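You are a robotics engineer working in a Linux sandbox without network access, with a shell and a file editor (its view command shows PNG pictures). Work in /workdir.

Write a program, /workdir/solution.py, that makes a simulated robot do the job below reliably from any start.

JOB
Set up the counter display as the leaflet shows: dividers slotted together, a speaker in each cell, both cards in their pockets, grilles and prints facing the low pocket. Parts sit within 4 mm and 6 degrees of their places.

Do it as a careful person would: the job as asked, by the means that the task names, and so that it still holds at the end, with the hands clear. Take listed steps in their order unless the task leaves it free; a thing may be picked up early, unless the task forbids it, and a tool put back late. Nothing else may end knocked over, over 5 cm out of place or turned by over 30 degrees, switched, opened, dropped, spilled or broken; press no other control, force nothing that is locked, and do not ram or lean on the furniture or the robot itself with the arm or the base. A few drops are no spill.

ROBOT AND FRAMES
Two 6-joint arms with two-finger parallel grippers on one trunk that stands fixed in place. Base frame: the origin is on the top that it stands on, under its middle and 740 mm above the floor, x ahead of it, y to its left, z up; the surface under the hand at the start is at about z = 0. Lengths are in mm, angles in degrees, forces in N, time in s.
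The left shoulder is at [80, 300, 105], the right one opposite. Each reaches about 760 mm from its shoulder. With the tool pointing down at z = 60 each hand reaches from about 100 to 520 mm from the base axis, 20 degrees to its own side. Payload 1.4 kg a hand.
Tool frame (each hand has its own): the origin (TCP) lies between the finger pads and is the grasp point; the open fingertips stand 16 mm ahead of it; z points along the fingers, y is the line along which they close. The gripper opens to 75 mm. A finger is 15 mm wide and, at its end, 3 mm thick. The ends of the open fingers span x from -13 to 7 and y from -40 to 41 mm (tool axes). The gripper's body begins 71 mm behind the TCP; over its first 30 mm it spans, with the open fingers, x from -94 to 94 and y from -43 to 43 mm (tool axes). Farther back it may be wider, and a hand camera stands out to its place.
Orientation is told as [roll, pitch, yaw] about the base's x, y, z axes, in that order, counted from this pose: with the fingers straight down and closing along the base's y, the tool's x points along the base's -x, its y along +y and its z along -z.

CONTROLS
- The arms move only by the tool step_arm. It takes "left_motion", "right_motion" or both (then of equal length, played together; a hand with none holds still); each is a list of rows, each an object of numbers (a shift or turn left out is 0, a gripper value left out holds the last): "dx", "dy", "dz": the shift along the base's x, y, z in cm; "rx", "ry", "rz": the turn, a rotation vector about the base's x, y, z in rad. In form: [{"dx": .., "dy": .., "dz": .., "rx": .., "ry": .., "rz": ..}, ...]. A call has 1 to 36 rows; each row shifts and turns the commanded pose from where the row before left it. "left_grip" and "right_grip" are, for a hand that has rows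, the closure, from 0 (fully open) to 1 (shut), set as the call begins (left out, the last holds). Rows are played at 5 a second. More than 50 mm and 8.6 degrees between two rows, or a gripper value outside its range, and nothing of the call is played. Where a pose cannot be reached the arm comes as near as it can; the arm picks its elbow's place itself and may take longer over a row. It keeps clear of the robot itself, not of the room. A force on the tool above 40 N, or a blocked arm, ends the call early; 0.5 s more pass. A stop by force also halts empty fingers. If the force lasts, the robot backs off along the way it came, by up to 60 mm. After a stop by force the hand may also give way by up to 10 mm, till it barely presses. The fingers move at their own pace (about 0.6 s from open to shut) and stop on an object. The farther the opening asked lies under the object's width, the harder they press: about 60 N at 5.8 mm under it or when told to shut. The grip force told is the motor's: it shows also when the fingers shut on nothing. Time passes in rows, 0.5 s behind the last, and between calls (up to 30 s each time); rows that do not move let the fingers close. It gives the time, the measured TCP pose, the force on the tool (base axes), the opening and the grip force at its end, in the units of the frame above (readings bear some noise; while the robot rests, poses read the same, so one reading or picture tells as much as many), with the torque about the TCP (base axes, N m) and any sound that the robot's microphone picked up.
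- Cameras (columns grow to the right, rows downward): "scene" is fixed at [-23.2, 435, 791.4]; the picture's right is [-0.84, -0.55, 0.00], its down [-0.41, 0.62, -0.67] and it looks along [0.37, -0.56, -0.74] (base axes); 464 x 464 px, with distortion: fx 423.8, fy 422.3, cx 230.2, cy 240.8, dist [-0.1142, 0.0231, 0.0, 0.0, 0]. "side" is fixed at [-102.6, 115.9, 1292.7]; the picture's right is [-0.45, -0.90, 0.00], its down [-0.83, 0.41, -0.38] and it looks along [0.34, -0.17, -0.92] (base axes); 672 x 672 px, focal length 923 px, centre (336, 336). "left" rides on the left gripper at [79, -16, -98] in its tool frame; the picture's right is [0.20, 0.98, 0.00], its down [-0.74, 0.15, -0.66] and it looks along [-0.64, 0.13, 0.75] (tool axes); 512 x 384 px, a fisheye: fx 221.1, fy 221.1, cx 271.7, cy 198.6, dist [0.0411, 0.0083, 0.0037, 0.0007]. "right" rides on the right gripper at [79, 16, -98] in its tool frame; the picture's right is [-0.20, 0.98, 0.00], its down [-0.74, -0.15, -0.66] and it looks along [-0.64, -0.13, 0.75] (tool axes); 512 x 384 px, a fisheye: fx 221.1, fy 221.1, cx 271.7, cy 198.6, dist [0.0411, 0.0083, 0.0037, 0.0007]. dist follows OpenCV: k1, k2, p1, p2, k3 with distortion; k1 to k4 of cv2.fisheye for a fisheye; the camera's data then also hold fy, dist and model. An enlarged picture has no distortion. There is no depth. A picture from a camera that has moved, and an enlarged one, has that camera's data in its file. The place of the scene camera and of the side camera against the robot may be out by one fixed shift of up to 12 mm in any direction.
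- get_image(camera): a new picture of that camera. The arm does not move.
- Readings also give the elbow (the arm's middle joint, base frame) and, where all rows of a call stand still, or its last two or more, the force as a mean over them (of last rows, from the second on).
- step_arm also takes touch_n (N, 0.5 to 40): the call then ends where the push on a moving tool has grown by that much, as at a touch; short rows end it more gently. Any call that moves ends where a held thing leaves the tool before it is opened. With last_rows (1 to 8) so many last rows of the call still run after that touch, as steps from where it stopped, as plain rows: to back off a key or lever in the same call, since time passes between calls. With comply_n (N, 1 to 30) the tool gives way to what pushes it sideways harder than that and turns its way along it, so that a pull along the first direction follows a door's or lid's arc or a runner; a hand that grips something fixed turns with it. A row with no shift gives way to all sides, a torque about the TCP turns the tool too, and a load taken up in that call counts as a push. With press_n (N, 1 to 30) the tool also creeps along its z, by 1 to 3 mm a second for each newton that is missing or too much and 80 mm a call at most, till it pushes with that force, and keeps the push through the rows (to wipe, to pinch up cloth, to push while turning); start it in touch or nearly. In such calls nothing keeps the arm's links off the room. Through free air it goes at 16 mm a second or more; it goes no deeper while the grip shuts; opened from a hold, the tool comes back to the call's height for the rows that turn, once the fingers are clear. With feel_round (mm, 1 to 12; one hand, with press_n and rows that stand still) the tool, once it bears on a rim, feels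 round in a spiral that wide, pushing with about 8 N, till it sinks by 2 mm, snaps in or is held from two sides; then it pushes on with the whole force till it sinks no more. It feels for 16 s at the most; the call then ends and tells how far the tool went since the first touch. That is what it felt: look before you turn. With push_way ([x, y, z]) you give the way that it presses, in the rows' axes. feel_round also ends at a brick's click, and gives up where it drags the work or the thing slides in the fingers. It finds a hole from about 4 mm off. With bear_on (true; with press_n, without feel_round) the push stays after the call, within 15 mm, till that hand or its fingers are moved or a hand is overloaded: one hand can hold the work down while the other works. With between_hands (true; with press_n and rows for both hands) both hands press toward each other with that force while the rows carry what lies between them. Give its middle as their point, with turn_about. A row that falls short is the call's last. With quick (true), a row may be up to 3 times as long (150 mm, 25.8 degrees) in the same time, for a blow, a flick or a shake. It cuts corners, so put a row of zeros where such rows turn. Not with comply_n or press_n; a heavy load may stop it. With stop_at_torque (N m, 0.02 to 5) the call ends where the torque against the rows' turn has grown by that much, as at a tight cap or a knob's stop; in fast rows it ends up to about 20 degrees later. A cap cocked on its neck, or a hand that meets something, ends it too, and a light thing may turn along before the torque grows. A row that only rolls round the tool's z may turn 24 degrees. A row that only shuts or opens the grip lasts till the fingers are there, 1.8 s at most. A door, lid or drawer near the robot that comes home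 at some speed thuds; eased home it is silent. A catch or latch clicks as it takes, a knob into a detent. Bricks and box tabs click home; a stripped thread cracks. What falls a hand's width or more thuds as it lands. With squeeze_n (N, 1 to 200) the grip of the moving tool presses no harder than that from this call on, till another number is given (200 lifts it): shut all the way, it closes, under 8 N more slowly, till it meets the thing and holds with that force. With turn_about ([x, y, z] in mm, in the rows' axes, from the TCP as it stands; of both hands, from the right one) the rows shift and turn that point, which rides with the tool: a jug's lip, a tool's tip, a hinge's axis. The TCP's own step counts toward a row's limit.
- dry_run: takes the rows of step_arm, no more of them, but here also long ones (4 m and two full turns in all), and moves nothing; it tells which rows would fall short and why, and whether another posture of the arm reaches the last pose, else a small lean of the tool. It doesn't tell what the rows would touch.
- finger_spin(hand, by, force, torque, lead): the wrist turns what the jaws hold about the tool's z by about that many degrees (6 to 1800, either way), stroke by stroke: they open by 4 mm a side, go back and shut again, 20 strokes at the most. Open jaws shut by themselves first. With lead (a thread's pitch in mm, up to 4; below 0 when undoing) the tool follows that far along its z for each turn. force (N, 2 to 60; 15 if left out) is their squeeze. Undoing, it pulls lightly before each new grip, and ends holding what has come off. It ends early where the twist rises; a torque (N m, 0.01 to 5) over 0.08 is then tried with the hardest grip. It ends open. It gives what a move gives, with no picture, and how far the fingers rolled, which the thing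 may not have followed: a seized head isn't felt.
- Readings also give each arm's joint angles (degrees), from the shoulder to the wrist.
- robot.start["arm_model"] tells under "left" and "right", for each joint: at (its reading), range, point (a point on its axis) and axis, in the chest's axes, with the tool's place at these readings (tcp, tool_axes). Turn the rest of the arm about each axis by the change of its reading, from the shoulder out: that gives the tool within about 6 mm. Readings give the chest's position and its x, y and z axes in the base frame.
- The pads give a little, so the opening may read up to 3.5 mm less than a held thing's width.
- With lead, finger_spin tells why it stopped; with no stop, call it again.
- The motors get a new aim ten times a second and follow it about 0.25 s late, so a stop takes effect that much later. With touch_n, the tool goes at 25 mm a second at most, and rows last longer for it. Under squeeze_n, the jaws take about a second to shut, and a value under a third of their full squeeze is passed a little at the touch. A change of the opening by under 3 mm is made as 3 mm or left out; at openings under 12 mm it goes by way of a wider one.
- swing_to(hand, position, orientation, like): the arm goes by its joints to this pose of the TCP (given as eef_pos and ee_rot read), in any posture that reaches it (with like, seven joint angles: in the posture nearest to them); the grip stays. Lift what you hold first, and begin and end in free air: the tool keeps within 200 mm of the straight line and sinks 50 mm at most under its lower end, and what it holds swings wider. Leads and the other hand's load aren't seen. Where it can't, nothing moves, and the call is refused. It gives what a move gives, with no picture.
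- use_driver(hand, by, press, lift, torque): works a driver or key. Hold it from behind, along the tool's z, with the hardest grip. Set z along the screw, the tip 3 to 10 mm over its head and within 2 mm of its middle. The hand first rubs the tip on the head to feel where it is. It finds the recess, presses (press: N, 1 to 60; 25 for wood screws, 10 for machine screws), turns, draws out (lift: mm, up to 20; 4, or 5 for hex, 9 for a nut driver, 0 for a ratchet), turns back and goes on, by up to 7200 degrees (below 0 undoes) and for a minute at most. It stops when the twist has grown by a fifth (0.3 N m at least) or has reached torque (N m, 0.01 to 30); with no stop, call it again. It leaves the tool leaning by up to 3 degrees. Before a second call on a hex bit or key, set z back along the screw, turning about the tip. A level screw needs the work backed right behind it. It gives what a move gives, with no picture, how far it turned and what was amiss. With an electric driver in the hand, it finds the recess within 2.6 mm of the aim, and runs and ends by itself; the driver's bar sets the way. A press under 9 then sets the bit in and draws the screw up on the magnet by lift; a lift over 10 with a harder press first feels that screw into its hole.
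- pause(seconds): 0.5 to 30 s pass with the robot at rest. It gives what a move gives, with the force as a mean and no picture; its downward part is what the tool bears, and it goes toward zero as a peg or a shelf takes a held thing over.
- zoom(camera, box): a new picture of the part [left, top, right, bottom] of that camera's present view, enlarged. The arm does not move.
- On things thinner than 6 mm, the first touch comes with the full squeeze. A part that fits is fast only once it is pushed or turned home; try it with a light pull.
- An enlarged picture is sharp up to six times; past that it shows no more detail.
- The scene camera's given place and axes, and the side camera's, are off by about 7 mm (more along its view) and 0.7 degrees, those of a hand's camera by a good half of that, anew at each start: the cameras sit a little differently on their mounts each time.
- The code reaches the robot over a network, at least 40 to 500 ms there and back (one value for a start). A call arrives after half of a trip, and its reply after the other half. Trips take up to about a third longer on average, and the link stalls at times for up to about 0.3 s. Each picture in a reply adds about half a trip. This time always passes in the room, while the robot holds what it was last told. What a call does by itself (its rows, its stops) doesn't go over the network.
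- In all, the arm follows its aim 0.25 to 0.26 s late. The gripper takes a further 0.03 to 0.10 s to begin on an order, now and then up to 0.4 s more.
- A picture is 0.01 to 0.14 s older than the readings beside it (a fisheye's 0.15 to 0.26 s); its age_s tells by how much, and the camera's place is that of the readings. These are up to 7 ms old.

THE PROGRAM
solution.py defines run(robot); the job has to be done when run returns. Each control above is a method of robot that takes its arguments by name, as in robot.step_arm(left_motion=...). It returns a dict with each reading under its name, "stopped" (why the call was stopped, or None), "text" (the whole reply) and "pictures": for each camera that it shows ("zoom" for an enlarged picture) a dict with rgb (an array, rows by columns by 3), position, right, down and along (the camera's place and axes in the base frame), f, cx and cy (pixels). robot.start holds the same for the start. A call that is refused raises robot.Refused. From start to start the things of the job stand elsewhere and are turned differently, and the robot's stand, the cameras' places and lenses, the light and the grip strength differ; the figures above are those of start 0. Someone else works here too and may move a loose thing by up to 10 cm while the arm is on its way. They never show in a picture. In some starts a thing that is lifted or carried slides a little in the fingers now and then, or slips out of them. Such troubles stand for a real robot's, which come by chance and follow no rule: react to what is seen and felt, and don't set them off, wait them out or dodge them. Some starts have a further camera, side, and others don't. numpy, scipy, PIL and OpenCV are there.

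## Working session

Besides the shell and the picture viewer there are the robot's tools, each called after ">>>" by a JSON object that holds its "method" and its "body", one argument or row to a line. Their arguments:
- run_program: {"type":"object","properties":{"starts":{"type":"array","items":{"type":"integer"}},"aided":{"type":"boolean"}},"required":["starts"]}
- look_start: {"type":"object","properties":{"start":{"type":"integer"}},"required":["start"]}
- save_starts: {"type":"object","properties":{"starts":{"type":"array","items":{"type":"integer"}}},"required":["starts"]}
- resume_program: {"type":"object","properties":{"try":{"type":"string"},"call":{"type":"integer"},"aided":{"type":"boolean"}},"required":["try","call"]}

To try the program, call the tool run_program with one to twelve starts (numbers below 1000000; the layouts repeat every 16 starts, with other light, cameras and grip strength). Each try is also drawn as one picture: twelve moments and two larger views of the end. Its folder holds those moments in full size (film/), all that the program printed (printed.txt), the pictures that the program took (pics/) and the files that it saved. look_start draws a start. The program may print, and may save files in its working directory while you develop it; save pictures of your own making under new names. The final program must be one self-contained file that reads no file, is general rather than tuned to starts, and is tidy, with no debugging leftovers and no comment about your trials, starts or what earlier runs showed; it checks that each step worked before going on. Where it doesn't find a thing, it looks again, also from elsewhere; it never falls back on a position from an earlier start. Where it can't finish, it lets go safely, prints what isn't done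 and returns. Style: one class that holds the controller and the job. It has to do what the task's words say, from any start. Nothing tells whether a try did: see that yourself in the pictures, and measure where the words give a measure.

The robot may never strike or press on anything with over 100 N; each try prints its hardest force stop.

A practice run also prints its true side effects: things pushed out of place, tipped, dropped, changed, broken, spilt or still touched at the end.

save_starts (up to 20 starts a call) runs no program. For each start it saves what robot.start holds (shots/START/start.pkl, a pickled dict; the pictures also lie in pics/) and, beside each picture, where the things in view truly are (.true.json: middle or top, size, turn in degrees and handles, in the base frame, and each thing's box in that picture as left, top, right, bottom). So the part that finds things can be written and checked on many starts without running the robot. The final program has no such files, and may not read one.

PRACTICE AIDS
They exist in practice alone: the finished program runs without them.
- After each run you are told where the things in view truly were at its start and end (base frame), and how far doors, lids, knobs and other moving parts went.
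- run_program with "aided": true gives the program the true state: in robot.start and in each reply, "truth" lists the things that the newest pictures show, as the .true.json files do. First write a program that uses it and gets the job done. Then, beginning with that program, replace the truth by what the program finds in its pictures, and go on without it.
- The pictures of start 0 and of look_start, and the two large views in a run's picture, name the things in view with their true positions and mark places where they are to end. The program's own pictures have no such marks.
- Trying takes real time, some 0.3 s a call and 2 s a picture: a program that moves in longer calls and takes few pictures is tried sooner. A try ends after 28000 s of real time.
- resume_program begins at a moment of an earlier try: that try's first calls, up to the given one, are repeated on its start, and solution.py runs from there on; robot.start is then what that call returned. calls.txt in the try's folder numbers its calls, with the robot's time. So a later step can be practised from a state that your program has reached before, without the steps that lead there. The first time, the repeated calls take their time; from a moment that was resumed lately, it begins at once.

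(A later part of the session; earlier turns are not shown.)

```bash
cd /workdir; cat src/d_parts.py src/g_plan.py
```

```text
# ---------------------------------------------------------------- the parts and their places

TILTS = (0, 10, 20, 30, 40, 50, 60, 75, 90, 120, 150)
HALF_TURNS = turn('z', np.array([0, 180]))
ON_ANY_SIDE = np.array([EYE, turn('x', 90), turn('x', -90), turn('y', 90), turn('y', -90)])


def grasps_on(model, across, tips):
    """Tool poses in a part's frame. The fingers close along y of `across`; their tips are at (x, z, cost)."""
    width = np.abs(across[:3, 1]) @ (model.hi - model.lo)
    grasps = []
    for (x, z, cost), tilt, flip in itertools.product(tips, sorted({180, *TILTS, *(-t for t in TILTS)}), (0, 180)):
        G = across @ shift(x, 0, z) @ turn('y', tilt) @ turn('z', flip) @ DOWN @ shift(z=-TIP)
        palm = np.vstack([palm_balls(hand) for hand in SIDE])
        if ((distance_to(model, apply(G, palm[:, :3])) > palm[:, 3]).all()
                and distance_to(model, apply(G, (0, 0, TIP - 7))) < 0 < distance_to(model, apply(G, (0, 0, TIP - 48)))):
            grasps.append((G, width, cost))
    return grasps


def kind(model, grasps, rests=EYE[None], alike=EYE[None]):
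    """A kind of part: how it may be held, may rest on the table, and may be turned without looking different."""
    lo, hi = model.lo, model.hi
    grid = [np.linspace(a, b, 2 + int((b - a) / 25)) for a, b in zip(lo, hi)]
    corners = np.array(list(itertools.product(*zip(lo, hi))))
    poses, widths, costs = map(np.array, zip(*grasps)) if grasps else (None,) * 3
    return Rec(model=model, grasps=poses, widths=widths, costs=costs, rests=shift(z=-apply(rests, corners)[..., 2].min(1)) @ rests, alike=alike,
               balls=np.array([(*p, 0) for p in itertools.product(*grid)]), feet=corners[::2])


def strip_kind(model, xs, zs, lever, **more):
    return kind(model, grasps_on(model, EYE, [(x, z, (x / lever) ** 2) for x in sorted({*xs, *(-x for x in xs)}) for z in zs]), **more)


def speaker_kind(paint):
    model = speaker_shape(paint)
    tips = [(0, 31, 0), (0, 39.5, .3), (0, 44, .6)]
    return kind(model, grasps_on(model, EYE, tips) + grasps_on(model, turn('z', 90), [(x, z, c + .4) for x, z, c in tips]), ON_ANY_SIDE)


KINDS = {
    'tray': kind(tray_shape(), []),
    'rack': kind(rack_shape(), []),
    'long divider': strip_kind(divider_shape(110, (-35.75, 35.75), True, WHITE), (0, 15, 60, 95), (16,), 20, alike=HALF_TURNS),
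    'short divider': strip_kind(divider_shape(57.5, (0,), False, BROWN), (14, 24, 44), (16,), 25, alike=HALF_TURNS),
    'header card': strip_kind(card_shape(100, [(65, 135, ORANGE), (0, 65, NAVY)]), (0, 40, 80), (25, 70, 110), 50),
    'price card': strip_kind(card_shape(45, [(0, 36, GOLD)]), (0, 32), (12, 27), 30),
    **{colour + ' speaker': speaker_kind(paint) for colour, paint in PAINTS.items()}}

IN_RACK = {'header card': shift(0, 48, 6), 'price card': shift(65, -16, 6), 'long divider': shift(0, 16, 6),
           'short divider 1': shift(-71, -48, 6), 'short divider 2': shift(71, -48, 6)}
SPEAKERS = [f'{colour} speaker {k}' for colour in PAINTS for k in (1, 2)]


def place(kind_name, pose, depth, entry, aside, guide, gape, release=EYE):
    """A place in the tray. Its part is let go at `release` from its pose, and is then `depth` below the rim.

    The part comes in from `entry` above that, and on its way down keeps `aside` (along the tray's y) of taller things.
    It passes the rim pushed by `guide` against a wall that stands higher. To let go, the fingers open by `gape`.
    """
    return Rec(kind=kind_name, pose=pose, release=pose @ release, depth=depth, entry=entry, aside=aside, guide=guide, gape=gape, part=None)


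def steps():
    """The places, by the leaflet's steps."""
    return [[place('long divider', shift(z=FLOOR), 26, 60, 0, 0, 15)],
            [place('short divider', shift(x, 0, FLOOR) @ turn('z', 90), 26, 60, -3, 2, 15) for x in (-35.75, 35.75)],
            *([place(colour + ' speaker', shift(x, y, FLOOR), 26, 82, -3, guide, 4) for colour, x in zip(PAINTS, (-71.8, 0, 71.8))]
              for y, guide in ((29.8, 1), (-29.8, 0))),
            [place('header card', shift(0, 63.2, FLOOR), 38, 56, 14, 0, 15)],
            [place('price card', shift(0, -63.2, FLOOR), 8, 50, -9, 2, 4.5, shift(z=10) @ turn('x', 6) @ shift(z=-4))]]


def air_stops(model):
    """Poses between the arms at which a part may change hands."""
    x, y, z, yaw, pitch = np.array(list(itertools.product((210, 290, 370), (-80, 0, 80), (190, 260), range(0, 360, 30), (-45, 0, 45)))).T
    return shift(x, y, z) @ turn('z', yaw) @ turn('y', pitch) @ shift(*-(model.lo + model.hi) / 2)


def hands_apart(giver, given, taken):
    """The room between the two hands for each pair of grasps on one part."""
    a, b = (np.vstack([finger_balls(10)[::3], palm_balls(hand)]) for hand in (giver, OTHER[giver]))
    theirs, radii = apply(taken, b[:, :3]).reshape(-1, 3), np.tile(b[:, 3], len(taken))
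    return np.array([((cdist(apply(G, a[:, :3]), theirs) - a[:, 3:]).min(0) - radii).reshape(len(taken), -1).min(1) for G in given])


def barrier(margin, enough):
    """A cost that is nothing for enough margin, and endless for none."""
    return np.where(margin > 0, np.maximum(enough / np.maximum(margin, 1e-3) - 1, 0), np.inf)


    # ------------------------------------------------------------ planning

    def margin(self, hand, q):
        """Degrees left to the nearest joint stop, both truly and as the robot reads its joints."""
        return np.minimum(joint_room(q), joint_room(q - self.x[self.arms[hand].zero]))

    def reach_costs(self, hand, T):
        return barrier(self.margin(hand, ik(hand, T)) - 1.5, 7)

    def grasp_costs(self, hand, name, T, grasps, openings, lift, snug):
        """What it costs to hold a part at T with each grasp, with the ways in and out; `lift` is the part's way.

        Where it is `snug`, the fingers need next to no room.
        """
        held = T @ grasps
        poses = np.array([held, standoff(held), lift @ held])
        costs = self.reach_costs(hand, poses).max(0) + (1 + held[:, 2, 2]) * 2
        bodies = self.bodies([name], [])
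        for opening in np.unique(openings):
            i = np.flatnonzero(np.isfinite(costs) & (openings == opening))
            if len(i):
                q = ik(hand, poses[:, i])
                q = np.concatenate([q[:1] + share * (q[1:] - q[:1]) for share in (.15, .5, 1)] + [q[:1]])
                fingers, rest = (d.reshape(len(q), -1).min(0) for d in room(hand, q.reshape(-1, 6), opening, bodies))
                costs[i] += (barrier(fingers + 2, 3) if snug else barrier(fingers, 4)) + barrier(rest + 4, 10)
        return costs

    def pick_costs(self, hand, name):
        kind = self.nodes[name].kind
        costs = self.grasp_costs(hand, name, self.pose(name), kind.grasps, np.minimum(kind.widths + 17, 75), self.lift(name), False)
        return costs + self.nodes[name].snags.get(hand, 0)

    def lift(self, name):
        """The move that takes a part clear of what it stands in or among."""
        return shift(z=55 if self.nodes[name].parent == 'rack' else 75)

    def at_place(self, place, height=0, aside=0, along=0):
        return self.pose('tray') @ shift(along, aside) @ place.release @ shift(z=height)

    def table_stops(self, name):
        """Poses at which a speaker may stand on the way: on the table between the arms, with room all round."""
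        spots = np.array([(x, y, 30) for x in range(170, 420, 60) for y in range(-200, 340, 60)], float)
        spots = spots[spots[:, 1] > self.pose('rack')[1, 3] + 100]
        free = np.all([distance_to(model, apply(inv(T), spots)) > 75 for model, T in self.bodies([name], [])], 0)
        return (shift(*spots[free, :2].T)[:, None] @ turn('z', np.arange(0, 360, 30))).reshape(-1, 4, 4)

    def plan(self, name, places, most_stops):
        """The next move on the cheapest way of a part into one of the places, or None.

        That is a grasp to pick it with or, once it is held, a place or a stop to take it to.
        """
        kind, holder = self.nodes[name].kind, self.nodes[name].parent
        grasps, widths, levers = kind.grasps, kind.widths, kind.costs
        if holder in SIDE:
            k = self.arms[holder].grasp
            grasps, widths, levers = np.concatenate([grasps, [self.pose(holder, name)]]), np.r_[widths, widths[k]], np.r_[levers, levers[k]]
            first = {hand: np.where((np.arange(len(grasps)) == len(grasps) - 1) & (hand == holder), 0, np.inf) for hand in SIDE}
        else:
            first = {hand: self.pick_costs(hand, name) for hand in SIDE}
        ends = [(place, A) for place in places if name.startswith(place.kind) for A in kind.alike]
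        last = {hand: levers + np.array([self.grasp_costs(hand, name, self.at_place(place) @ A, grasps, widths,
                                                          self.at_place(place, place.entry, place.aside) @ inv(self.at_place(place)), True)
                                         for place, A in ends]) for hand in SIDE}
        onward = {hand: last[hand].min(0) for hand in SIDE}
        for hand in SIDE:
            onward[hand][len(kind.grasps):] += 0 if hand == holder else np.inf
        best, stops = Rec(cost=np.inf), None
        for count in range(most_stops + 1):
            if count:
                stops = stops or self.stop_table(name, grasps, levers)
                before, onward = onward, {hand: self.through_stops(stops, hand, onward) for hand in SIDE}
            for hand in SIDE:
                total = first[hand] + onward[hand]
                k = total.argmin()
                if total[k] < best.cost:
                    move = Rec(cost=total[k], name=name, hand=hand, grasp=k, place=None, stop=None)
                    if holder in SIDE and count:
                        move.stop = self.choose_stop(stops, name, grasps, before)
                    elif holder in SIDE:
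                        move.place, move.flip = ends[last[hand][:, k].argmin()]
                    if holder not in SIDE or move.stop or move.place:
                        best = move
            if best.cost < 10 + 8 * count:
                break
        return best if np.isfinite(best.cost) else None

    def stop_table(self, name, grasps, levers):
        """The stops for a part, the cost of each grasp at each stop, and that of each change from one grasp to another."""
        on_table = name in SPEAKERS
        poses = self.table_stops(name) if on_table else air_stops(self.model(name))
        usable = grasps[:, 2, 2] < -.45 if on_table else np.ones(len(grasps), bool)
        held = poses[:, None] @ grasps[usable]
        costs = {hand: np.full((len(poses), len(grasps)), np.inf, np.float32) for hand in SIDE}
        for hand in SIDE:
            ways = [held, standoff(held)] + [shift(z=75) @ held] * on_table
            costs[hand][:, usable] = np.max([self.reach_costs(hand, way) for way in ways], 0) + (1 + held[..., 2, 2]) * (2 if on_table else .3)
        changes = {}
        for giver, taker in itertools.product(SIDE, SIDE):
            if on_table or giver != taker:
                apart = 0 if on_table else 2 * barrier(hands_apart(giver, grasps, grasps) - 4, 25)
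                changes[giver, taker] = np.float32(5 + apart + np.minimum(levers, 9) / 10 + np.zeros((len(grasps), 1)))
                changes[giver, taker][:, len(self.nodes[name].kind.grasps):] = np.inf
        return Rec(poses=poses, costs=costs, changes=changes)

    @staticmethod
    def through_stops(stops, hand, onward):
        """The cost from each grasp of a hand on, by way of one more stop."""
        best = np.full(len(onward[hand]), np.inf)
        for (giver, taker), change in stops.changes.items():
            if giver == hand:
                for mine, theirs in zip(stops.costs[giver], stops.costs[taker] + onward[taker]):
                    i, j = np.flatnonzero(np.isfinite(mine)), np.flatnonzero(np.isfinite(theirs))
                    if len(i) and len(j):
                        best[i] = np.minimum(best[i], mine[i] + (change[i][:, j] + theirs[j]).min(1))
        return best

    def choose_stop(self, stops, name, grasps, onward):
        """The cheapest stop for the held part at which both arms have room."""
        giver, kind = self.nodes[name].parent, self.nodes[name].kind
        options = []
        for (hand, taker), change in stops.changes.items():
            if hand == giver:
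                total = stops.costs[giver][:, -1:] + change[-1] + stops.costs[taker] + onward[taker]
                options += [(total.flat[k], taker, *np.unravel_index(k, total.shape)) for k in np.argsort(total, None)[:400]]
        bodies = self.bodies([name], [])
        for cost, taker, s, k in sorted(options):
            if np.isinf(cost):
                break
            T = stops.poses[s]
            tools = {giver: T @ grasps[-1]} if taker == giver else {giver: T @ grasps[-1], taker: T @ grasps[k]}
            if name in SPEAKERS:
                fits = all(np.isfinite(self.grasp_costs(hand, name, T, grasps[[j]], np.array([75]), shift(z=75), False))
                           for hand, j in ((giver, -1), (taker, k)))
            else:
                fits = self.room_to_pass(tools, bodies + [(kind.model, T)])
            if fits:
                return Rec(pose=T, taker=taker, grasp=k)
        return None

    def room_to_pass(self, tools, bodies):
        """Whether each hand can come and go beside the other, both truly and as the robot reads its joints."""
        for hand, T in tools.items():
            other = OTHER[hand]
            way, still = ik(hand, np.array([T, T @ shift(z=-20), standoff(T)])), ik(other, tools[other])
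            if np.min(room(hand, way, 20, bodies[:-1], floor=55)) < 20 or room(hand, way, 20, bodies[-1:])[1].min() < 0:
                return False
            for share in (0, 1):
                frames = links(other, still - share * self.x[self.arms[other].zero])
                arm = [(fingers_shape(3), frames[-1]), (PALM, frames[-1])] + [(limb, frames[k]) for k, limb in LIMBS.items()]
                if np.min(room(hand, way - share * self.x[self.arms[hand].zero], 20, arm)) < 3:
                    return False
        return True
```

```bash
cd /workdir; cat src/f_motion.py src/h_job.py
```

```text
    # ------------------------------------------------------------ moving

    def rows_to(self, arm, poses):
        """Rows that take the commanded pose through these poses, rounded as the robot rounds them."""
        rows = []
        for T in poses:
            move = T[:3, 3] - arm.command[:3, 3]
            spin = Rotation.from_matrix(T[:3, :3] @ arm.command[:3, :3].T).as_rotvec()
            count = 1 + int(max(norm(move) / 47, norm(spin) / .145))
            row = np.r_[np.round(move / count / 10, 2), np.round(spin / count, 4)]
            rows += [dict(zip(('dx', 'dy', 'dz', 'rx', 'ry', 'rz'), row.tolist()))] * count
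            self.nudge(arm, count * np.r_[row[:3] * 10, np.degrees(row[3:])])
        return rows

    @staticmethod
    def nudge(arm, step):
        """Shifts the commanded pose, and turns it about the TCP, along the base's axes."""
        position = arm.command[:3, 3]
        arm.command = shift(*position) @ twist(step) @ shift(*-position) @ arm.command

    def play(self, hand, rows, **options):
        for first in range(0, len(rows), 36):
            reply = self.robot.step_arm(**{hand + '_motion': rows[first:first + 36]}, **options)
            for side, arm in self.arms.items():
                self.note_joints(side, ik(side, read_pose(reply, side)))
                arm.opening = reply[side + '_grip_width']
            if reply['stopped'] or 'out of reach' in reply['text']:
                self.arms[hand].command = read_pose(reply, hand)
                raise RuntimeError(f'the {hand} arm was stopped: {reply["stopped"] or "out of reach"}')

    def follow(self, hand, path, speed=175, free=True, **options):
        """Moves through true joint angles. Each joint is led by its friction, and a free move corrects what is left."""
        arm, here = self.arms[hand], self.joints(hand)
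        if not np.isfinite(path).all():
            raise RuntimeError(f'the {hand} arm cannot reach its aim')
        error, slack, aims = here - arm.read - arm.slack, arm.slack, []
        for q in path:
            A, B = fk(hand, here), fk(hand, q)
            length = max(norm(B[:3, 3] - A[:3, 3]), 5 * angle_between(A, B), 5 * np.abs(q - here).max())
            way = np.clip((q - here) / .15, -1, 1)
            slack = slack - way * BACKLASH - np.abs(way) * slack
            aims += list(np.linspace(here, q, 2 + int(length * 5 / speed))[1:] - error - slack + way * FRICTION)
            here = q
        self.play(hand, self.rows_to(arm, fk(hand, np.array(aims + aims[-1:]))), **options)
        if np.abs(way[0]) == 1:
            arm.slack = slack
        wanted, reached = fk(hand, here - error - slack), fk(hand, arm.read)
        miss = np.r_[reached[:3, 3] - wanted[:3, 3], untwist(reached @ inv(wanted))[3:]]
        if free:
            self.nudge(arm, np.clip(.5 * miss, -3, 3))
        return miss

    def glide(self, hand, *poses, **options):
        """Moves the tool along straight lines."""
        path, here = [], self.pose(hand)
        for T in poses:
            path += list(ik(hand, between(here, T, 1 + int(norm(T[:3, 3] - here[:3, 3]) / 25))))
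            here = T
        return self.follow(hand, np.array(path), **options)

    def grip(self, hand, opening):
        """Opens the fingers so far, or shuts them at 0."""
        self.play(hand, [{'dz': 0.}] * 3, **{hand + '_grip': float(np.clip(1 - opening / 75, 0, 1))})

    def route(self, hand, goal, opening):
        """Joint angles that lead to the goal, well clear of all things and of whatever else is low on the table."""
        arm, start, rng = self.arms[hand], self.joints(hand), self.rng
        bodies, load = self.bodies([arm.load], [OTHER[hand]]), None
        if arm.load:
            balls = self.nodes[arm.load].kind.balls
            load = np.c_[apply(self.pose(arm.load, hand), balls[:, :3]), balls[:, 3]]
        ends = np.array([start, goal])
        tips, least = fk(hand, ends)[:, :3, 3], np.minimum(*room(hand, ends, opening, bodies, load, 55)) - 2

        def clear(q):
            need = np.minimum((least + .2 * cdist(fk(hand, q)[:, :3, 3], tips)).min(1), 25)
            return np.minimum(*room(hand, q, opening, bodies, load, 55)) >= need

        def steps_between(a, b):
            return np.linspace(a, b, 2 + int(np.abs(b - a) @ (9, 9, 7, 5, 4, 3) / 15))

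        if clear(steps_between(start, goal)).all():
            return ends[1:]
        for scatter in (10, 25, 40):
            share = np.clip(rng.uniform(-.3, 1.3, (200, 1)), 0, 1)
            nodes = start + share * (goal - start) + rng.normal(0, scatter, (200, 6)) * rng.uniform(.2, 1, (200, 1))
            inside = (self.margin(hand, nodes) > 3) & (fk(hand, nodes)[:, 0, 3] < max(*tips[:, 0], 380))
            nodes = np.vstack([ends, nodes[inside & clear(nodes)]])
            lengths, checked = cdist(nodes * (3, 3, 2, 1.5, 1, 1), nodes * (3, 3, 2, 1.5, 1, 1)) + 20, set()
            for _ in range(300):
                total, onward = dijkstra(lengths, False, 1, True)
                if np.isinf(total[0]):
                    break
                path = [0]
                while path[-1] != 1:
                    path.append(onward[path[-1]])
                for a, b in zip(path, path[1:]):
                    if (a, b) not in checked and not clear(steps_between(nodes[a], nodes[b])).all():
                        lengths[a, b] = lengths[b, a] = np.inf
                        break
                    checked.add((a, b))
                else:
                    return nodes[path[1:]]
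        raise RuntimeError(f'the {hand} arm finds no free way')

    def rise(self, hand):
        """Takes a hand, and what it holds, out from among other things, as far as it can reach."""
        arm, T = self.arms[hand], self.pose(hand)
        if arm.load:
            lowest = apply(self.pose(arm.load), self.nodes[arm.load].kind.balls[:, :3])[:, 2].min()
            goal = shift(z=max((78 if arm.load in SPEAKERS else 58) - lowest, 0)) @ T
        else:
            bodies = self.bodies(hands=[])
            goal = standoff(T) if T[2, 3] < 90 or room(hand, self.joints(hand)[None], arm.opening, bodies)[0] < 14 else T
        way = between(T, goal, 8)
        way = way[np.logical_and.accumulate(self.margin(hand, ik(hand, way)) > -1)]
        if len(way) and norm(way[-1, :3, 3] - T[:3, 3]) > 8:
            self.glide(hand, way[-1], speed=80)

    def travel(self, hand, T, opening=None):
        """Takes the tool to a pose by a free way. Empty fingers take the opening on the way."""
        arm, goal = self.arms[hand], ik(hand, T)
        if self.margin(hand, goal) < 0:
            raise RuntimeError(f'the {hand} arm cannot reach its aim')
        options = {} if opening is None or arm.load else {hand + '_grip': 1 - opening / 75}
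        self.follow(hand, self.route(hand, goal, max(arm.opening, opening or 0)), **options)

    def park(self, hand):
        T = looking(hand, -20, 220, 240, 25)
        if norm(self.pose(hand)[:3, 3] - T[:3, 3]) > 40:
            self.travel(hand, T)

    # ------------------------------------------------------------ looking

    def look(self, camera, names):
        """Checks things in a new picture and tells for each whether it is there, or None if the view can't show it.

        A thing of the table's that is not where it should be is searched for in the whole picture.
        """
        view, there = self.picture(camera), {}
        for name in names:
            if name in there:
                continue
            parent = self.nodes[name].parent
            if name == 'tray' and self.known(name):
                self.loosen(name, (.3, .3, 0, 0, 0, .15))
            if parent in SIDE and name in self.things:
                self.loosen(name, (.2, .03, .2, .05, .2, .05))
            there[name] = self.known(name) and self.track(view, name)
            if not there[name] and parent is None:
                parts = {part: self.track(view, part) for part in self.contents(name) if self.known(name)}
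                if any(parts.values()):
                    there.update(parts, **{name: True})
                elif there[name] is False:
                    there[name] = self.hunt(view, name)
        for name in filter(there.get, there):
            self.nodes[name].missed = 0
        return there

    def near(self, point, distance):
        """The known things around a point, the holders before what they hold."""
        return [name for name in self.things if self.known(name)
                and distance_to(self.model(name), apply(inv(self.pose(name)), point)) < distance]

    def confirm(self, hand, wanted, around=()):
        """Looks at the things that a step depends on; they have to be there, and about where they were."""
        before = [self.pose(name) for name in wanted]
        there = self.look(hand, sorted({*wanted, *around}, key=self.things.index))
        for name, T in zip(wanted, before):
            if not there[name]:
                self.nodes[name].missed += 1
                raise RuntimeError(f'the {name} is not seen where it should be')
            if self.nodes[name].parent not in SIDE and (norm(self.pose(name)[:3, 3] - T[:3, 3]) > 15 or angle_between(self.pose(name), T) > 10):
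                raise RuntimeError(f'the {name} has moved')

    def lost(self):
        return [name for name in self.things if not self.known(name) or self.nodes[name].missed and not self.nodes[name].parent]

    def viewpoints(self):
        for reach, height, spin in ((250, 235, 0), (300, 190, 30), (200, 200, -30)):
            for bearings in (((55, 20, -15), (60, 25, -10)), ((85,), (85,))):
                for hand, row in zip(SIDE, bearings):
                    yield from ((hand, looking(hand, bearing, reach, height, 25, spin)) for bearing in row)
            yield from ((camera, None) for camera in self.fixed)

    def survey(self, at_least=0):
        """Looks from one place after another until all things are found."""
        for count, (camera, T) in enumerate(self.viewpoints()):
            if count >= at_least and not self.lost():
                break
            if camera in SIDE:
                try:
                    self.park(OTHER[camera])
                    self.travel(camera, T, 75)
                except RuntimeError:
                    continue
            fingers = [camera + ' fingers'] if camera in SIDE and at_least else []
            self.look(camera, fingers + sorted(self.things, key=lambda name: not self.known(name)))

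    # ------------------------------------------------------------ handling

    def take(self, hand, name, k):
        """Closes the fingers on a part with its grasp number k."""
        arm, kind = self.arms[hand], self.nodes[name].kind
        G, width = kind.grasps[k], kind.widths[k]
        self.travel(hand, standoff(self.pose(name) @ G), min(width + 17, 75))
        self.confirm(hand, [name], self.near(self.pose(name)[:3, 3], 80))
        T = self.pose(name) @ G
        self.glide(hand, between(standoff(T), T, 5)[0], between(standoff(T), T, 5)[2], speed=100)
        self.confirm(hand, [name])
        if norm(self.glide(hand, self.pose(name) @ G, speed=70)[:3]) > 6:
            raise RuntimeError(f'the {hand} hand met something on its way to the {name}')
        self.grip(hand, 0)
        if not width - 4.5 < arm.opening < width + 2:
            self.grip(hand, min(width + 17, 75))
            raise RuntimeError(f'the {hand} hand did not get the {name}')
        arm.load, arm.grasp = name, k
        self.put(name, hand, inv(G), GRIPPED)

    def let_go(self, hand, gape):
        """Opens the fingers and draws them back."""
        arm = self.arms[hand]
        self.grip(hand, self.nodes[arm.load].kind.widths[arm.grasp] + gape)
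        arm.load = None
        self.glide(hand, standoff(self.pose(hand)), speed=80)

    def pick(self, move):
        lift, node = self.lift(move.name), self.nodes[move.name]
        self.park(OTHER[move.hand])
        try:
            self.take(move.hand, move.name, move.grasp)
        except RuntimeError:
            alike = angle_between(node.kind.grasps, node.kind.grasps[move.grasp]) < 15
            node.snags[move.hand] = node.snags.get(move.hand, 0) + alike * .7
            raise
        self.glide(move.hand, lift @ self.pose(move.hand), speed=80)
        self.confirm(move.hand, [move.name])

    def set_down(self, move):
        hand, name, T = move.hand, move.name, move.stop.pose
        self.travel(hand, shift(z=75) @ T @ self.pose(hand, name))
        self.confirm(hand, [name], self.near(T[:3, 3], 120))
        self.glide(hand, shift(z=8) @ T @ self.pose(hand, name), speed=100)
        self.glide(hand, shift(z=-4) @ T @ self.pose(hand, name), speed=30, free=False)
        self.put(name, None, T, (3, 3, .3, .1, .1, 2))
        self.let_go(hand, 20)

    def pass_over(self, move):
        giver, taker, name = move.hand, move.stop.taker, move.name
        self.park(taker)
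        self.travel(giver, move.stop.pose @ self.pose(giver, name))
        self.confirm(giver, [name])
        self.take(taker, name, move.stop.grasp)
        self.let_go(giver, 17)
        self.park(giver)
        self.confirm(taker, [name])

    def slide(self, name, base):
        """Moves a strip to another pose in the rack or tray that it stands in. Tells whether there is room for that."""
        kind, holder = self.nodes[name].kind, self.nodes[name].parent
        T, goal = self.pose(name), self.pose(holder) @ base
        costs = {hand: kind.costs / 10 + self.nodes[name].snags.get(hand, 0)
                 + sum(self.grasp_costs(hand, name, A, kind.grasps, kind.widths + 17, goal @ inv(A), False) for A in (T, goal))
                 for hand in SIDE}
        hand = min(SIDE, key=lambda side: costs[side].min())
        if np.isinf(costs[hand].min()):
            return False
        self.park(OTHER[hand])
        self.take(hand, name, costs[hand].argmin())
        self.glide(hand, shift(z=1.5 if holder == 'rack' else -1) @ self.pose(holder) @ base @ self.pose(hand, name), speed=50, free=False)
        self.put(name, holder, base, (3, .3, .2, .3, .1, .2) if holder == 'rack' else SETTLED)
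        self.let_go(hand, 17)
        self.confirm(hand, [name], [holder])
        return True

    def feet(self, move):
        """How far the part's lower corners are from where they are to be let go."""
        corners = self.nodes[move.name].kind.feet
        return apply(inv(self.at_place(move.place)) @ self.pose(move.name) @ inv(move.flip), corners) - corners

    def tool_for(self, move, height, aside=0, along=0):
        """The tool pose that holds the part at a height over its place, and aside of it along the tray's y and x."""
        return self.at_place(move.place, height, aside, along) @ move.flip @ self.pose(move.hand, move.name)

    def enter(self, move, offset):
        """One try at the rim: lines the part up over it, comes down, and if it bears on the rim, circles with a light push."""
        hand, place, (x, y) = move.hand, move.place, offset
        hover = place.depth + (7 if place.guide and place.depth > 10 else 4)
        for _ in range(3):
            self.glide(hand, self.tool_for(move, hover, y, x), speed=40)
            self.confirm(hand, [move.name, 'tray'])
            self.report(self.feet(move))
            if np.abs(self.feet(move)[:, :2] - offset).max() < (1.3 if move.name in SPEAKERS else .8):
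                break
        self.glide(hand, self.tool_for(move, place.depth + 1, y + place.guide, x),
                   self.tool_for(move, place.depth - 6, y + 1.3 * place.guide, x), speed=20, free=False)
        self.report(self.feet(move))
        if self.feet(move)[:, 2].max() > place.depth - 3:
            turns = np.linspace(0, 1, 33)
            spiral = np.r_[(1.5 + 3.5 * turns) * np.exp(8j * np.pi * turns), 0]
            self.glide(hand, *self.tool_for(move, place.depth - 5, y + spiral.imag, x + spiral.real), speed=40, free=False)
            self.report(self.feet(move))
        self.confirm(hand, [move.name, 'tray'])
        self.report(self.feet(move))
        return self.feet(move)[:, 2].max() < place.depth - 2

    def insert(self, move):
        hand, name, place = move.hand, move.name, move.place
        self.park(OTHER[hand])
        self.travel(hand, self.tool_for(move, place.entry, place.aside))
        self.confirm(hand, [name, 'tray'], self.contents('tray'))
        self.glide(hand, self.tool_for(move, place.entry - 4, place.aside), self.tool_for(move, place.depth + 10, np.clip(place.aside, -3, 3)), speed=70)
        if not any(self.enter(move, self.rng.normal(0, scatter, 2)) for scatter in (0, 0, .7, 1, 1.5, 2)):
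            raise RuntimeError(f'the {name} does not go in')
        self.glide(hand, self.tool_for(move, -3), speed=30, free=False)
        self.confirm(hand, [name, 'tray'])
        self.report(self.feet(move))
        self.put(name, 'tray', place.pose @ move.flip, SETTLED)
        place.part = name
        self.let_go(hand, place.gape)
        self.confirm(hand, [name, 'tray'], self.contents('tray'))
        self.report(untwist(inv(place.pose @ move.flip) @ self.pose(name, 'tray')))

    def report(self, a):
        pass

    # ------------------------------------------------------------ the job

    def straighten(self):
        """A short divider turns easily in its slot till speakers stand on both sides, and then narrows a cell."""
        for place in self.steps[1]:
            if place.part and not all(cell.part for cell in self.steps[2]):
                base = self.nodes[place.part].base
                if angle_between(base, self.pose(place.part, 'tray')) > 2.5 and self.slide(place.part, base):
                    return True
        return False

    def advance(self, places):
        """Makes the next move towards filling these places."""
        names = [arm.load for arm in self.arms.values() if arm.load]
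        if not names and self.straighten():
            return
        names = names or [name for name in self.things if self.known(name) and self.nodes[name].parent != 'tray'
                          and any(name.startswith(place.kind) for place in places)]
        moves = [move for move in (self.plan(name, places, 0) for name in names) if move and move.cost < 10]
        header = self.nodes['header card']
        if not moves and names == ['long divider'] and self.nodes[names[0]].parent == header.parent == 'rack' and abs(header.base[0, 3]) < 50:
            if self.slide('header card', header.base @ shift(-115 * np.sign(self.pose('rack')[0, 0]))):
                return
        moves = moves or [move for move in (self.plan(name, places, 2) for name in names) if move]
        if not moves:
            raise RuntimeError(f'there is no way to bring in the {places[0].kind}')
        move = min(moves, key=lambda m: m.cost)
        (self.insert if move.place else self.pick if not move.stop else self.set_down if move.name in SPEAKERS else self.pass_over)(move)

    def recover(self):
        """Gets the hands clear, and finds again what has been dropped or moved."""
        for hand, arm in self.arms.items():
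            if arm.load:
                self.grip(hand, 0)
                node = self.nodes[arm.load]
                if arm.opening < node.kind.widths[arm.grasp] / 3:
                    self.put(arm.load, None, None, ANYWHERE)
                    arm.load, node.fallen = None, True
            self.rise(hand)
        self.survey()

    def prepare(self):
        for hand in SIDE:
            self.glide(hand, shift(-20, 0, 90) @ self.pose(hand) @ turn('y', -20))
        self.survey(5)

    def build(self):
        troubles = 0
        for step in self.steps:
            while places := [place for place in step if place.part is None]:
                try:
                    self.advance(places)
                except RuntimeError as trouble:
                    print(trouble)
                    troubles += 1
                    if troubles > 5:
                        return
                    self.recover()
        for hand in SIDE:
            self.park(hand)


def run(robot):
    job = DisplayJob(robot)
    job.prepare()
    job.build()
```

```bash
cd /workdir; cat src/c_vision.py src/e_filter.py
```

```text
# ---------------------------------------------------------------- pictures

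BACKDROP = (75, 105, 85)
FIT_FLOOR = np.diag([.08, .08, .08, .04, .04, .04]) ** 2


def camera_pose(picture):
    return frame(picture['right'], picture['down'], picture['along'], picture['position'])


def project(view, points):
    """Pixels of points in the camera's frame."""
    return points[..., :2] / np.maximum(points[..., 2], norm(points, axis=-1) / 5)[..., None] * view.f + view.centre


def rays_of(view, pixels):
    rays = np.c_[(pixels - view.centre) / view.f, np.ones(len(pixels))]
    return rays / norm(rays, axis=1)[:, None]


def in_view(view, points, pixels):
    return ((points[..., 2] > .42 * norm(points, axis=-1)) & (pixels > 3).all(-1)
            & (pixels < np.array(view.image.shape[1::-1]) - 4).all(-1))


def sample(image, pixels):
    return cv2.remap(image, np.float32(pixels), None, cv2.INTER_LINEAR, borderMode=cv2.BORDER_REPLICATE)


def likeness(seen, paint):
    """From 0 to 1: how well seen colours go with a paint, in any shade and under a mild colour cast."""
    a, b = np.log(seen + 12.), np.log(np.asarray(paint) + 12.)
    light = a.mean(-1) - b.mean(-1)
    a, b = a - a.mean(-1, keepdims=True), b - b.mean(-1, keepdims=True)
    depth = norm(b, axis=-1)
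    along = (a * b).sum(-1) / (depth + 1e-6) - depth
    across = np.maximum(((a - b) ** 2).sum(-1) - along ** 2, 0)
    return np.exp(-.5 * ((light / .55) ** 2 + (along / (.13 + .3 * depth)) ** 2 + across / (.12 + .06 * depth) ** 2))


def paint_judge(view, model, others):
    """A function that tells, from 0 to 1, how well the picture shows the model's paints at poses in the camera's frame."""
    pixels = np.stack(np.meshgrid(*(np.arange(0, n, 4) for n in view.image.shape[1::-1])), -1)
    depth = cast(others, rays_of(view, pixels.reshape(-1, 2)), view.up)[0].reshape(pixels.shape[:2])
    depth = cv2.erode(np.float32(np.minimum(depth, 1e4)), np.ones((3, 3)))
    maps = {paint: np.float32(likeness(view.image, .8 * np.array(paint))) for paint in model.spots}

    def judge(poses, blur):
        total = weight = seen = facing = 0
        for paint, (spots, normals) in model.spots.items():
            points = apply(poses, spots)
            reach, pixels = norm(points, axis=-1), project(view, points)
            front = np.maximum(-((normals @ poses[:, :3, :3].swapaxes(1, 2)) * points).sum(-1) / reach, 0)
            shown = front * in_view(view, points, pixels) * (sample(depth, pixels / 4) > reach - 15)
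            match = (shown * sample(cv2.GaussianBlur(maps[paint], (0, 0), blur), pixels)).sum(1) / (shown.sum(1) + 1e-6)
            w = np.minimum(shown.sum(1), len(spots) / 10)
            total, weight, seen, facing = total + w * np.log(match + .03), weight + w, seen + shown.sum(1), facing + front.sum(1)
        return np.exp(total / (weight + 1e-6)) * np.clip(2.5 * seen / (facing + 1e-6) - .6, 0, 1)

    return judge, maps[next(iter(maps))] * (depth > 5000).repeat(4, 0).repeat(4, 1)[:len(view.image), :view.image.shape[1]]


def search(view, camera, model, rests, others, allowed):
    """The likeliest world poses of a model, as (score, pose), that lies in one of its rests at any place and turn."""
    rng, count = np.random.default_rng(0), 5000
    judge, marks = paint_judge(view, model, others)
    rows, columns = np.nonzero(marks > .35)
    if len(rows) < 30:
        return []
    spots = next(iter(model.spots.values()))[0]
    i = rng.integers(len(rows), size=4 * count)
    rays = rays_of(view, np.c_[columns[i], rows[i]]) @ camera[:3, :3].T
    poses = turn('z', rng.uniform(0, 360, len(i))) @ rests[rng.integers(len(rests), size=len(i))]
    spot = np.einsum('nij,nj->ni', poses[:, :3, :3], spots[rng.integers(len(spots), size=len(i))]) + poses[:, :3, 3]
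    poses[:, :3, 3] += camera[:3, 3] + rays * ((spot[:, 2] - camera[2, 3]) / np.minimum(rays[:, 2], -.01))[:, None] - spot
    poses = poses[(rays[:, 2] < -.1) & allowed(poses)][:count]
    if not len(poses):
        return []
    back, size = inv(camera), norm(model.points, axis=1).max()
    for keep, mm, blur in ((80, 9, 2.5), (50, 6, 1.5), (30, 3, 1.), (20, 1.5, .7)):
        poses = poses[np.argsort(-judge(back @ poses, blur))[:keep]]
        steps = rng.normal(0, mm, (3, len(poses), 20)) * (np.arange(20) > 0)
        trials = turn('z', np.degrees(steps[2] / size)) @ poses[:, None]
        trials[..., :3, 3] = poses[:, None, :3, 3] + np.stack([steps[0], steps[1], 0 * steps[0]], -1)
        scores = judge(back @ trials.reshape(-1, 4, 4), blur).reshape(-1, 20)
        poses, scores = trials[np.arange(len(poses)), scores.argmax(1)], scores.max(1)
    found = []
    for k in np.argsort(-scores):
        if all(norm(T[:3, 3] - poses[k, :3, 3]) > 25 or angle_between(T, poses[k]) > 25 for _, T in found):
            found.append((scores[k], poses[k]))
    return found


def outline(view, model, T, others):
    """The model's edge points that the view should show, with the paints two pixels to either side."""
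    points = apply(T, model.points)
    front1, front2 = (((n @ T[:3, :3].T) * points).sum(1) < 0 for n in (model.n1, model.n2))
    sharp = (model.n1 * model.n2).sum(1) < .75
    i = np.flatnonzero(((front1 != front2) | (front1 & sharp)) & in_view(view, points, project(view, points)))
    reach, pixels = norm(points[i], axis=1), project(view, points[i])
    tangent = project(view, points[i] + model.along[i] @ T[:3, :3].T) - pixels
    length, scale = norm(tangent, axis=1), view.f / points[i, 2]
    normal = tangent[:, ::-1] * (1, -1) / (length[:, None] + 1e-9)
    steps = np.array([0 * scale, .12 * scale, -.12 * scale, 2 + 0 * scale, -2 + 0 * scale])[..., None]
    near, paints = cast([(model, T)] + others, rays_of(view, (pixels + steps * normal).reshape(-1, 2)), view.up)
    near, paints = near.reshape(5, -1), paints.reshape(5, -1, 3)
    filled = np.where(np.isnan(paints), BACKDROP, paints)
    step = norm(filled[1] - filled[2], axis=1)
    alone = step + 10 > 1.5 * np.maximum(norm(filled[1] - filled[3], axis=1), norm(filled[2] - filled[4], axis=1))
    strong = np.isinf(near[1:3]).any(0) | (step > 18 + .25 * norm(filled[1:3], axis=2).min(0))
    strong &= ~(np.isnan(paints[..., 0]) & np.isfinite(near))[1:].any(0)
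    beside = near[1:3].min(0) - reach
    keep = (length > .12 * scale) & (near[0] > reach - .3) & (beside > -3) & (beside < 5) & alone & (strong | ~model.seam[i])
    in_corner = (front1 != front2)[i] & (near[1:3].max(0) < reach + 3)
    return Rec(points=model.points[i[keep]], pixels=pixels[keep], normal=normal[keep], strong=(strong & ~in_corner)[keep],
               paints=paints[3:, keep], scale=scale[keep])


def agreement(view, model, T, others):
    """From 0 to 1: how much of the model's worst paint the picture shows where it should."""
    shares, around = [], cv2.blur(view.image, (11, 11))
    for spots, _ in model.spots.values():
        points = apply(T, spots)
        reach, pixels = norm(points, axis=1), project(view, points)
        near, paint = cast([(model, T)] + others, points / reach[:, None], view.up)
        shown = (near > reach - .5) & in_view(view, points, pixels) & np.isfinite(paint[:, 0])
        seen, bleed = (sample(image, pixels[None])[0] for image in (view.image, around))
        shares.append((np.sum(likeness(seen, .8 * paint + .2 * bleed)[shown] > .12) + 3) / (shown.sum() + 3))
    return min(shares)


def slopes(view, edge, T):
    """How far each edge point moves along its normal, in pixels, for a twist of the model."""
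    points = apply(T, edge.points)
    pixels = project(view, points)
    G = np.stack([((project(view, points + .01 * e) - pixels) * edge.normal).sum(1) * 100 for e in T[:3, :3].T], 1)
    return np.hstack([G, np.radians(np.cross(edge.points, G))])


def candidates(view, edge, reach, count=5):
    """For each edge point the best steps in the picture along its normal: their offsets and their merits."""
    step = .5 if reach < 12 else 1.
    s = np.arange(-int(reach) - 4, int(reach) + 4.1, step)
    line = edge.pixels[:, None] + edge.normal[:, None] * s[:, None]
    tangent = edge.normal[:, None, ::-1] * (1, -1)
    profile = sum(sample(view.image, line + tangent * k) for k in (-2, -.7, .7, 2)) / 4
    rise = norm(gaussian_filter1d(profile, .8 / step, axis=1, order=1), axis=2) / step
    middle = rise[:, 1:-1]
    rows, k = np.nonzero((middle >= rise[:, :-2]) & (middle > rise[:, 2:]) & (middle > 1.5) & (np.abs(s[1:-1]) <= reach))
    k += 1
    gap = int(2 / step)
    seen = profile[rows, k + gap], profile[rows, k - gap]
    merit = rise[rows, k] / (rise[rows, k] + 2 + .04 * profile[rows, k].mean(1))
    for colour, across, paint, other in zip(seen, seen[::-1], edge.paints[:, rows], edge.paints[::-1, rows]):
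        match = np.max([likeness(colour, shade * paint * (1 - bleed) + bleed * across) * odds
                        for shade, odds in ((1, 1), (.3, .5)) for bleed in (0, .2)], 0)
        merit *= .03 + np.where(np.isnan(match), 1 - .7 * likeness(colour, other), match)
    low, top, high = (rise[rows, k + j] for j in (-1, 0, 1))
    offsets, merits = np.zeros((2,) + rise.shape)
    offsets[rows, k], merits[rows, k] = s[k] + step * .5 * (low - high) / (low - 2 * top + high), np.nan_to_num(merit)
    best = np.argsort(-merits, axis=1)[:, :count]
    return np.take_along_axis(offsets, best, 1), np.take_along_axis(merits, best, 1)


def fit(view, model, prior, spread, others, start=None):
    """The model's pose in the camera's frame, from a prior pose with the covariance `spread` of its twist.

    It looks for edges up to some 15 mm from `start`. It gives the pose, the twist of it that the edges
    alone would add, its covariance, and the share of edges found; None if too few edges should show.
    """
    T, stiff, rng = prior if start is None else start, inv(spread), np.random.default_rng(0)
    for turn_number in range(6):
        edge = outline(view, model, T, others)
        if edge.strong.sum() < 20:
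            return None
        J = slopes(view, edge, T)
        if turn_number == 0:
            cloud = inv(stiff + J.T @ J / (2 + 3 * edge.scale.mean()) ** 2 / len(J) + np.diag([0, 0, 0, 1, 1, 1]) / 8 ** 2)
        wobble = np.sqrt(np.percentile(((J @ cloud) * J).sum(1), 90))
        last = wobble < 1.2 or turn_number == 5
        offsets, merits = candidates(view, edge, np.clip(3 * wobble, 3, 70))
        merits *= np.where(edge.strong, 1, .5)[:, None]
        pull = untwist(inv(prior) @ T)
        use = np.arange(0, len(J), 1 if last else 1 + len(J) // 400)
        tries = np.zeros((1, 6)) if last else np.vstack([np.zeros(6), rng.normal(size=(23, 6)) @ np.linalg.cholesky(cloud).T])
        blurs = [1.5, 1., .8, .6, .6] if last else np.repeat(np.geomspace(max(wobble / 1.5, 1.5), max(wobble / 10, .8), 5), 3)
        for blur in blurs:
            miss = offsets[use] - (tries @ J[use].T)[..., None]
            near = merits[use] * np.exp(-.5 * (miss / blur) ** 2)
            total = near.sum(2) + .03
            weight = min(1, 150 / len(use)) / (blur ** 2 + (.08 * edge.scale[use]) ** 2)
            info = (J[use].T * (weight * near.sum(2) / total)[:, None]) @ J[use]
            slope = (weight * (near * miss).sum(2) / total) @ J[use]
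            score = np.log(total).sum(1) * min(1, 150 / len(use)) - .5 * (((tries + pull) @ stiff) * (tries + pull)).sum(1)
            steps = np.linalg.solve(info + stiff, (slope - (tries + pull) @ stiff)[..., None])[..., 0]
            tries += steps
        T = T @ twist(tries[score.argmax()])
        if last:
            found = (merits * (np.abs(miss[0]) < .8 + .15 * edge.scale[:, None])).max(1) > .06
            spread = inv(info[0] + 1e-3 * np.eye(6))
            return Rec(pose=T, offset=spread @ (slope[0] - info[0] @ steps[0]), spread=6 * spread + FIT_FLOOR,
                       share=found[edge.strong].mean(), paint=agreement(view, model, T, others), count=int(edge.strong.sum()))
        cloud = cloud * max(.05 if wobble > 4 else 0, (.9 / wobble) ** 2)


# ---------------------------------------------------------------- the controller and the job

# Standard deviations: per joint, or of x, y, z and the turns about them.
JOINT_ZERO = (2, 2, 2, 2, 2, 2)
JOINT_PLAY = np.array([.12, .15, .15, .2, .2, .2])
ANYWHERE = (40, 40, .3, .1, .1, 20)
NUDGED = (5, 5, 0, 0, 0, 3)
SETTLED = (1, 1, 2, 1, 1, 1.5)
GRIPPED = (2.5, .3, 2.5, 1.2, 3, .7)

PLAY_SPAN = np.array([2, 10, 10, 10, 10, 10])
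FRICTION = np.array([.2, .55, .45, .3, .3, .3])
BACKLASH = np.array([.16, 0, 0, 0, 0, 0])
HAND_ZOOM = [110, 0, 410, 300]


class DisplayJob:
    """The controller and the job. A step that goes wrong raises RuntimeError, and is then planned anew."""

    def __init__(self, robot):
        self.robot, self.steps, self.rng = robot, steps(), np.random.default_rng(0)
        self.x, self.P, self.nodes, self.arms = np.zeros(0), np.zeros((0, 0)), {}, {}
        pictures = robot.start['pictures']
        for hand in SIDE:
            T = read_pose(robot.start, hand)
            self.arms[hand] = Rec(read=ik(hand, T), command=T, slack=np.zeros(6), opening=robot.start[hand + '_grip_width'],
                                  zero=self.grow(JOINT_ZERO), play=self.grow(JOINT_PLAY), load=None, grasp=None)
            self.add(hand + ' camera', hand, inv(T) @ camera_pose(pictures[hand]), (2.5, 2.5, 4, .4, .4, .4))
            self.add(hand + ' fingers', hand, EYE, (.2, .1, .2, .1, .1, .1))
        self.fixed = {camera: [0, 0, *p['rgb'].shape[1::-1]] for camera, p in pictures.items() if camera not in SIDE}
        for camera in self.fixed:
            self.add(camera + ' camera', None, camera_pose(pictures[camera]), (7, 7, 12, .7, .7, .7))
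        self.things = ['tray', 'rack', *IN_RACK, *SPEAKERS]
        for name in self.things:
            self.add(name, *(('rack', IN_RACK[name], (2, .3, .2, .3, .1, .2)) if name in IN_RACK else (None, None, ANYWHERE)))

    # ------------------------------------------------------------ what is where

    def grow(self, sigmas):
        """Adds six unknowns to the filter."""
        block = slice(len(self.x), len(self.x) + 6)
        self.x, self.P = np.pad(self.x, (0, 6)), np.pad(self.P, (0, 6))
        self.P[block, block] = np.diag(sigmas) ** 2
        return block

    def add(self, name, parent, base, sigmas):
        """A node stands at base, times a twist in the filter, in its parent's frame. Without a base it is lost."""
        self.nodes[name] = Rec(parent=parent, base=base, block=self.grow(sigmas), kind=KINDS.get(name.rstrip(' 12')),
                               missed=0, fallen=False, snags={})

    def put(self, name, parent, base, sigmas):
        node = self.nodes[name]
        node.parent, node.base = parent, base
        self.x[node.block] = self.P[node.block] = self.P[:, node.block] = 0
        self.loosen(name, sigmas)

    def doubt(self, name, sigmas):
        """The covariance of a node's twist for moves along its parent's axes. A held thing turns about the fingertips."""
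        node = self.nodes[name]
        A = adjoint(inv(node.base) @ shift(*((0, 0, TIP - 5) if node.parent in SIDE else node.base[:3, 3])))
        return A @ np.diag(sigmas) ** 2 @ A.T

    def loosen(self, name, sigmas):
        block = self.nodes[name].block
        self.P[block, block] += self.doubt(name, sigmas)

    def joints(self, hand):
        arm = self.arms[hand]
        return arm.read + arm.slack + self.x[arm.zero] + self.x[arm.play]

    def locate(self, name):
        """The world pose of a node or a hand, and how its twist in the world depends on the filter's unknowns."""
        if name is None or name in SIDE:
            J = np.zeros((6, len(self.x)))
            if name is None:
                return EYE, J
            frames, s = links(name, self.joints(name)), SIDE[name]
            axes = [adjoint(F)[:, k] * sign for F, k, sign in zip(frames, (5, 4, 4, 4, 3, 5), (s, 1, 1, 1, -s, -s))]
            J[:, self.arms[name].zero] = J[:, self.arms[name].play] = np.transpose(axes)
            return frames[-1], J
        node = self.nodes[name]
        T, J = self.locate(node.parent)
        T = T @ node.base @ twist(self.x[node.block])
        J[:, node.block] = adjoint(T)
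        return T, J

    def pose(self, name, seen_from=None):
        return inv(self.locate(seen_from)[0]) @ self.locate(name)[0]

    def relative(self, camera, name):
        """A thing's pose in a camera's frame, how its twist depends on the unknowns, and that twist's covariance."""
        (C, by_camera), (T, by_thing) = self.locate(camera), self.locate(name)
        H = adjoint(inv(T)) @ (by_thing - by_camera)
        return inv(C) @ T, H, H @ self.P @ H.T

    def known(self, name):
        node = self.nodes.get(name)
        return node is None or node.base is not None and self.known(node.parent)

    def contents(self, name):
        return [thing for thing in self.things if self.nodes[thing].parent == name]

    def model(self, name):
        node = self.nodes[name]
        return node.kind.model if node.kind else fingers_shape(round(max(self.arms[node.parent].opening, 0), 1))

    def bodies(self, skip=(), hands=SIDE):
        """The shapes and world poses of all known things and of the robot."""
        names = [*self.things, *(hand + ' fingers' for hand in hands)]
        bodies = [(self.model(name), self.pose(name)) for name in names if name not in skip and self.known(name)]
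        for hand in hands:
            frames = links(hand, self.joints(hand))
            bodies += [(PALM, frames[-1])] + [(limb, frames[k]) for k, limb in LIMBS.items()]
        return bodies + [(TRUNK, EYE)]

    def note_joints(self, hand, read):
        """The part of a joint's error that is not constant is forgotten as the joint turns."""
        arm = self.arms[hand]
        keep = np.exp(-np.abs(read - arm.read) / PLAY_SPAN)
        self.x[arm.play] *= keep
        self.P[arm.play] *= keep[:, None]
        self.P[:, arm.play] *= keep
        self.P[arm.play, arm.play] += np.diag(JOINT_PLAY ** 2 * (1 - keep ** 2))
        arm.slack, arm.read = np.clip(arm.slack - read + arm.read, -BACKLASH, BACKLASH), read

    def surprise(self, view, name, found):
        """The squared Mahalanobis distance of a fitted pose from the expected one."""
        T, _, spread = self.relative(view.camera, name)
        miss = found.offset - untwist(inv(found.pose) @ T)
        return miss @ np.linalg.solve(spread + found.spread, miss)

    def update(self, view, name, found):
        before = self.x.copy()
        for _ in range(3):
            T, H, spread = self.relative(view.camera, name)
            gain = self.P @ H.T @ inv(spread + found.spread)
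            self.x = before + gain @ (found.offset - untwist(inv(found.pose) @ T) - H @ (before - self.x))
        P = self.P - gain @ H @ self.P
        self.P = (P + P.T) / 2

    # ------------------------------------------------------------ seeing

    def picture(self, camera):
        picture = self.robot.zoom(camera=camera, box=self.fixed.get(camera, HAND_ZOOM))['pictures']['zoom']
        if camera in SIDE:
            self.note_joints(camera, ik(camera, camera_pose(picture) @ inv(self.nodes[camera + ' camera'].base)))
        return Rec(camera=camera + ' camera', image=np.asarray(picture['rgb'], np.float32), f=picture['f'],
                   centre=np.array([picture['cx'], picture['cy']]) - .5, up=self.pose(camera + ' camera')[2, :3])

    def others(self, view, skip):
        back = inv(self.pose(view.camera))
        return [(model, back @ T) for model, T in self.bodies(skip)]

    def track(self, view, name):
        """Fits a thing near where it should be. Tells whether it is there, or None if the view can't show it."""
        parent = self.nodes[name].parent
        leeway = GRIPPED if parent in SIDE else SETTLED if parent else NUDGED
        prior, _, spread = self.relative(view.camera, name)
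        model, others = self.model(name), self.others(view, [name])
        found = fit(view, model, prior, spread + self.doubt(name, leeway) / 100, others)
        if found is None:
            return None
        if parent not in SIDE and np.trace(spread[:3, :3]) > 7 ** 2:
            return False
        for width, enough in ((1, .97), (9, .8))[:2 if parent else 1]:
            if found.share < enough and name in self.things:
                wider = fit(view, model, prior, spread + self.doubt(name, leeway) * width, others)
                if wider and wider.share > found.share + .03 * width ** .5:
                    found = wider
        if found.share < (.6 if parent or name in SPEAKERS else .68) or found.paint < .25:
            return False
        for width in (1, 3):
            if name in self.things and self.surprise(view, name, found) > 30:
                self.loosen(name, np.multiply(leeway, width))
        if self.surprise(view, name, found) > 60:
            return False
        self.update(view, name, found)
        return True

    def hunt(self, view, name):
        """Searches a whole picture for a thing that rests on the table, with all that it holds."""
        node, group = self.nodes[name], [name, *self.contents(name)]
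        members = [(self.model(thing), EYE if thing == name else self.nodes[thing].base) for thing in group]
        model = joined(members[1:] + members[:1] if name == 'rack' else members) if group[1:] else self.model(name)
        taken = [(self.model(t), self.pose(t)) for t in self.things if t not in group and self.known(t) and not self.nodes[t].parent]

        def allowed(poses):
            middle = apply(poses, node.kind.model.points.mean(0))
            free = [distance_to(other, apply(inv(T), middle)) > 15 for other, T in taken]
            return np.all([middle[:, 0] > 0, middle[:, 0] < 750, np.abs(middle[:, 1]) < 560, *free], 0)

        camera, others = self.pose(view.camera), self.others(view, group)
        by_camera, best = self.locate(view.camera)[1], None
        for score, T in search(view, camera, model, node.kind.rests[:None if node.fallen else 1], others, allowed)[:3]:
            H, A = adjoint(inv(T)) @ by_camera, adjoint(inv(T) @ shift(*T[:3, 3]))
            spread, found = H @ self.P @ H.T + A @ np.diag(ANYWHERE) ** 2 @ A.T, None
            for _ in range(3 * (score > .25)):
                found = fit(view, model, inv(camera) @ T, spread, others, found and found.pose)
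                if not found:
                    break
                merit = found.share + (found.paint + score) / 3
                if found.share > .78 and found.paint > .4 and found.count > 80 and (not best or merit > best[0]):
                    best = merit, T, found
                if not .35 < found.share < .87:
                    break
        if best:
            if node.parent or not self.known(name) or self.surprise(view, name, best[2]) > 30:
                self.put(name, None, best[1], ANYWHERE)
            self.update(view, name, best[2])
        return bool(best)
```

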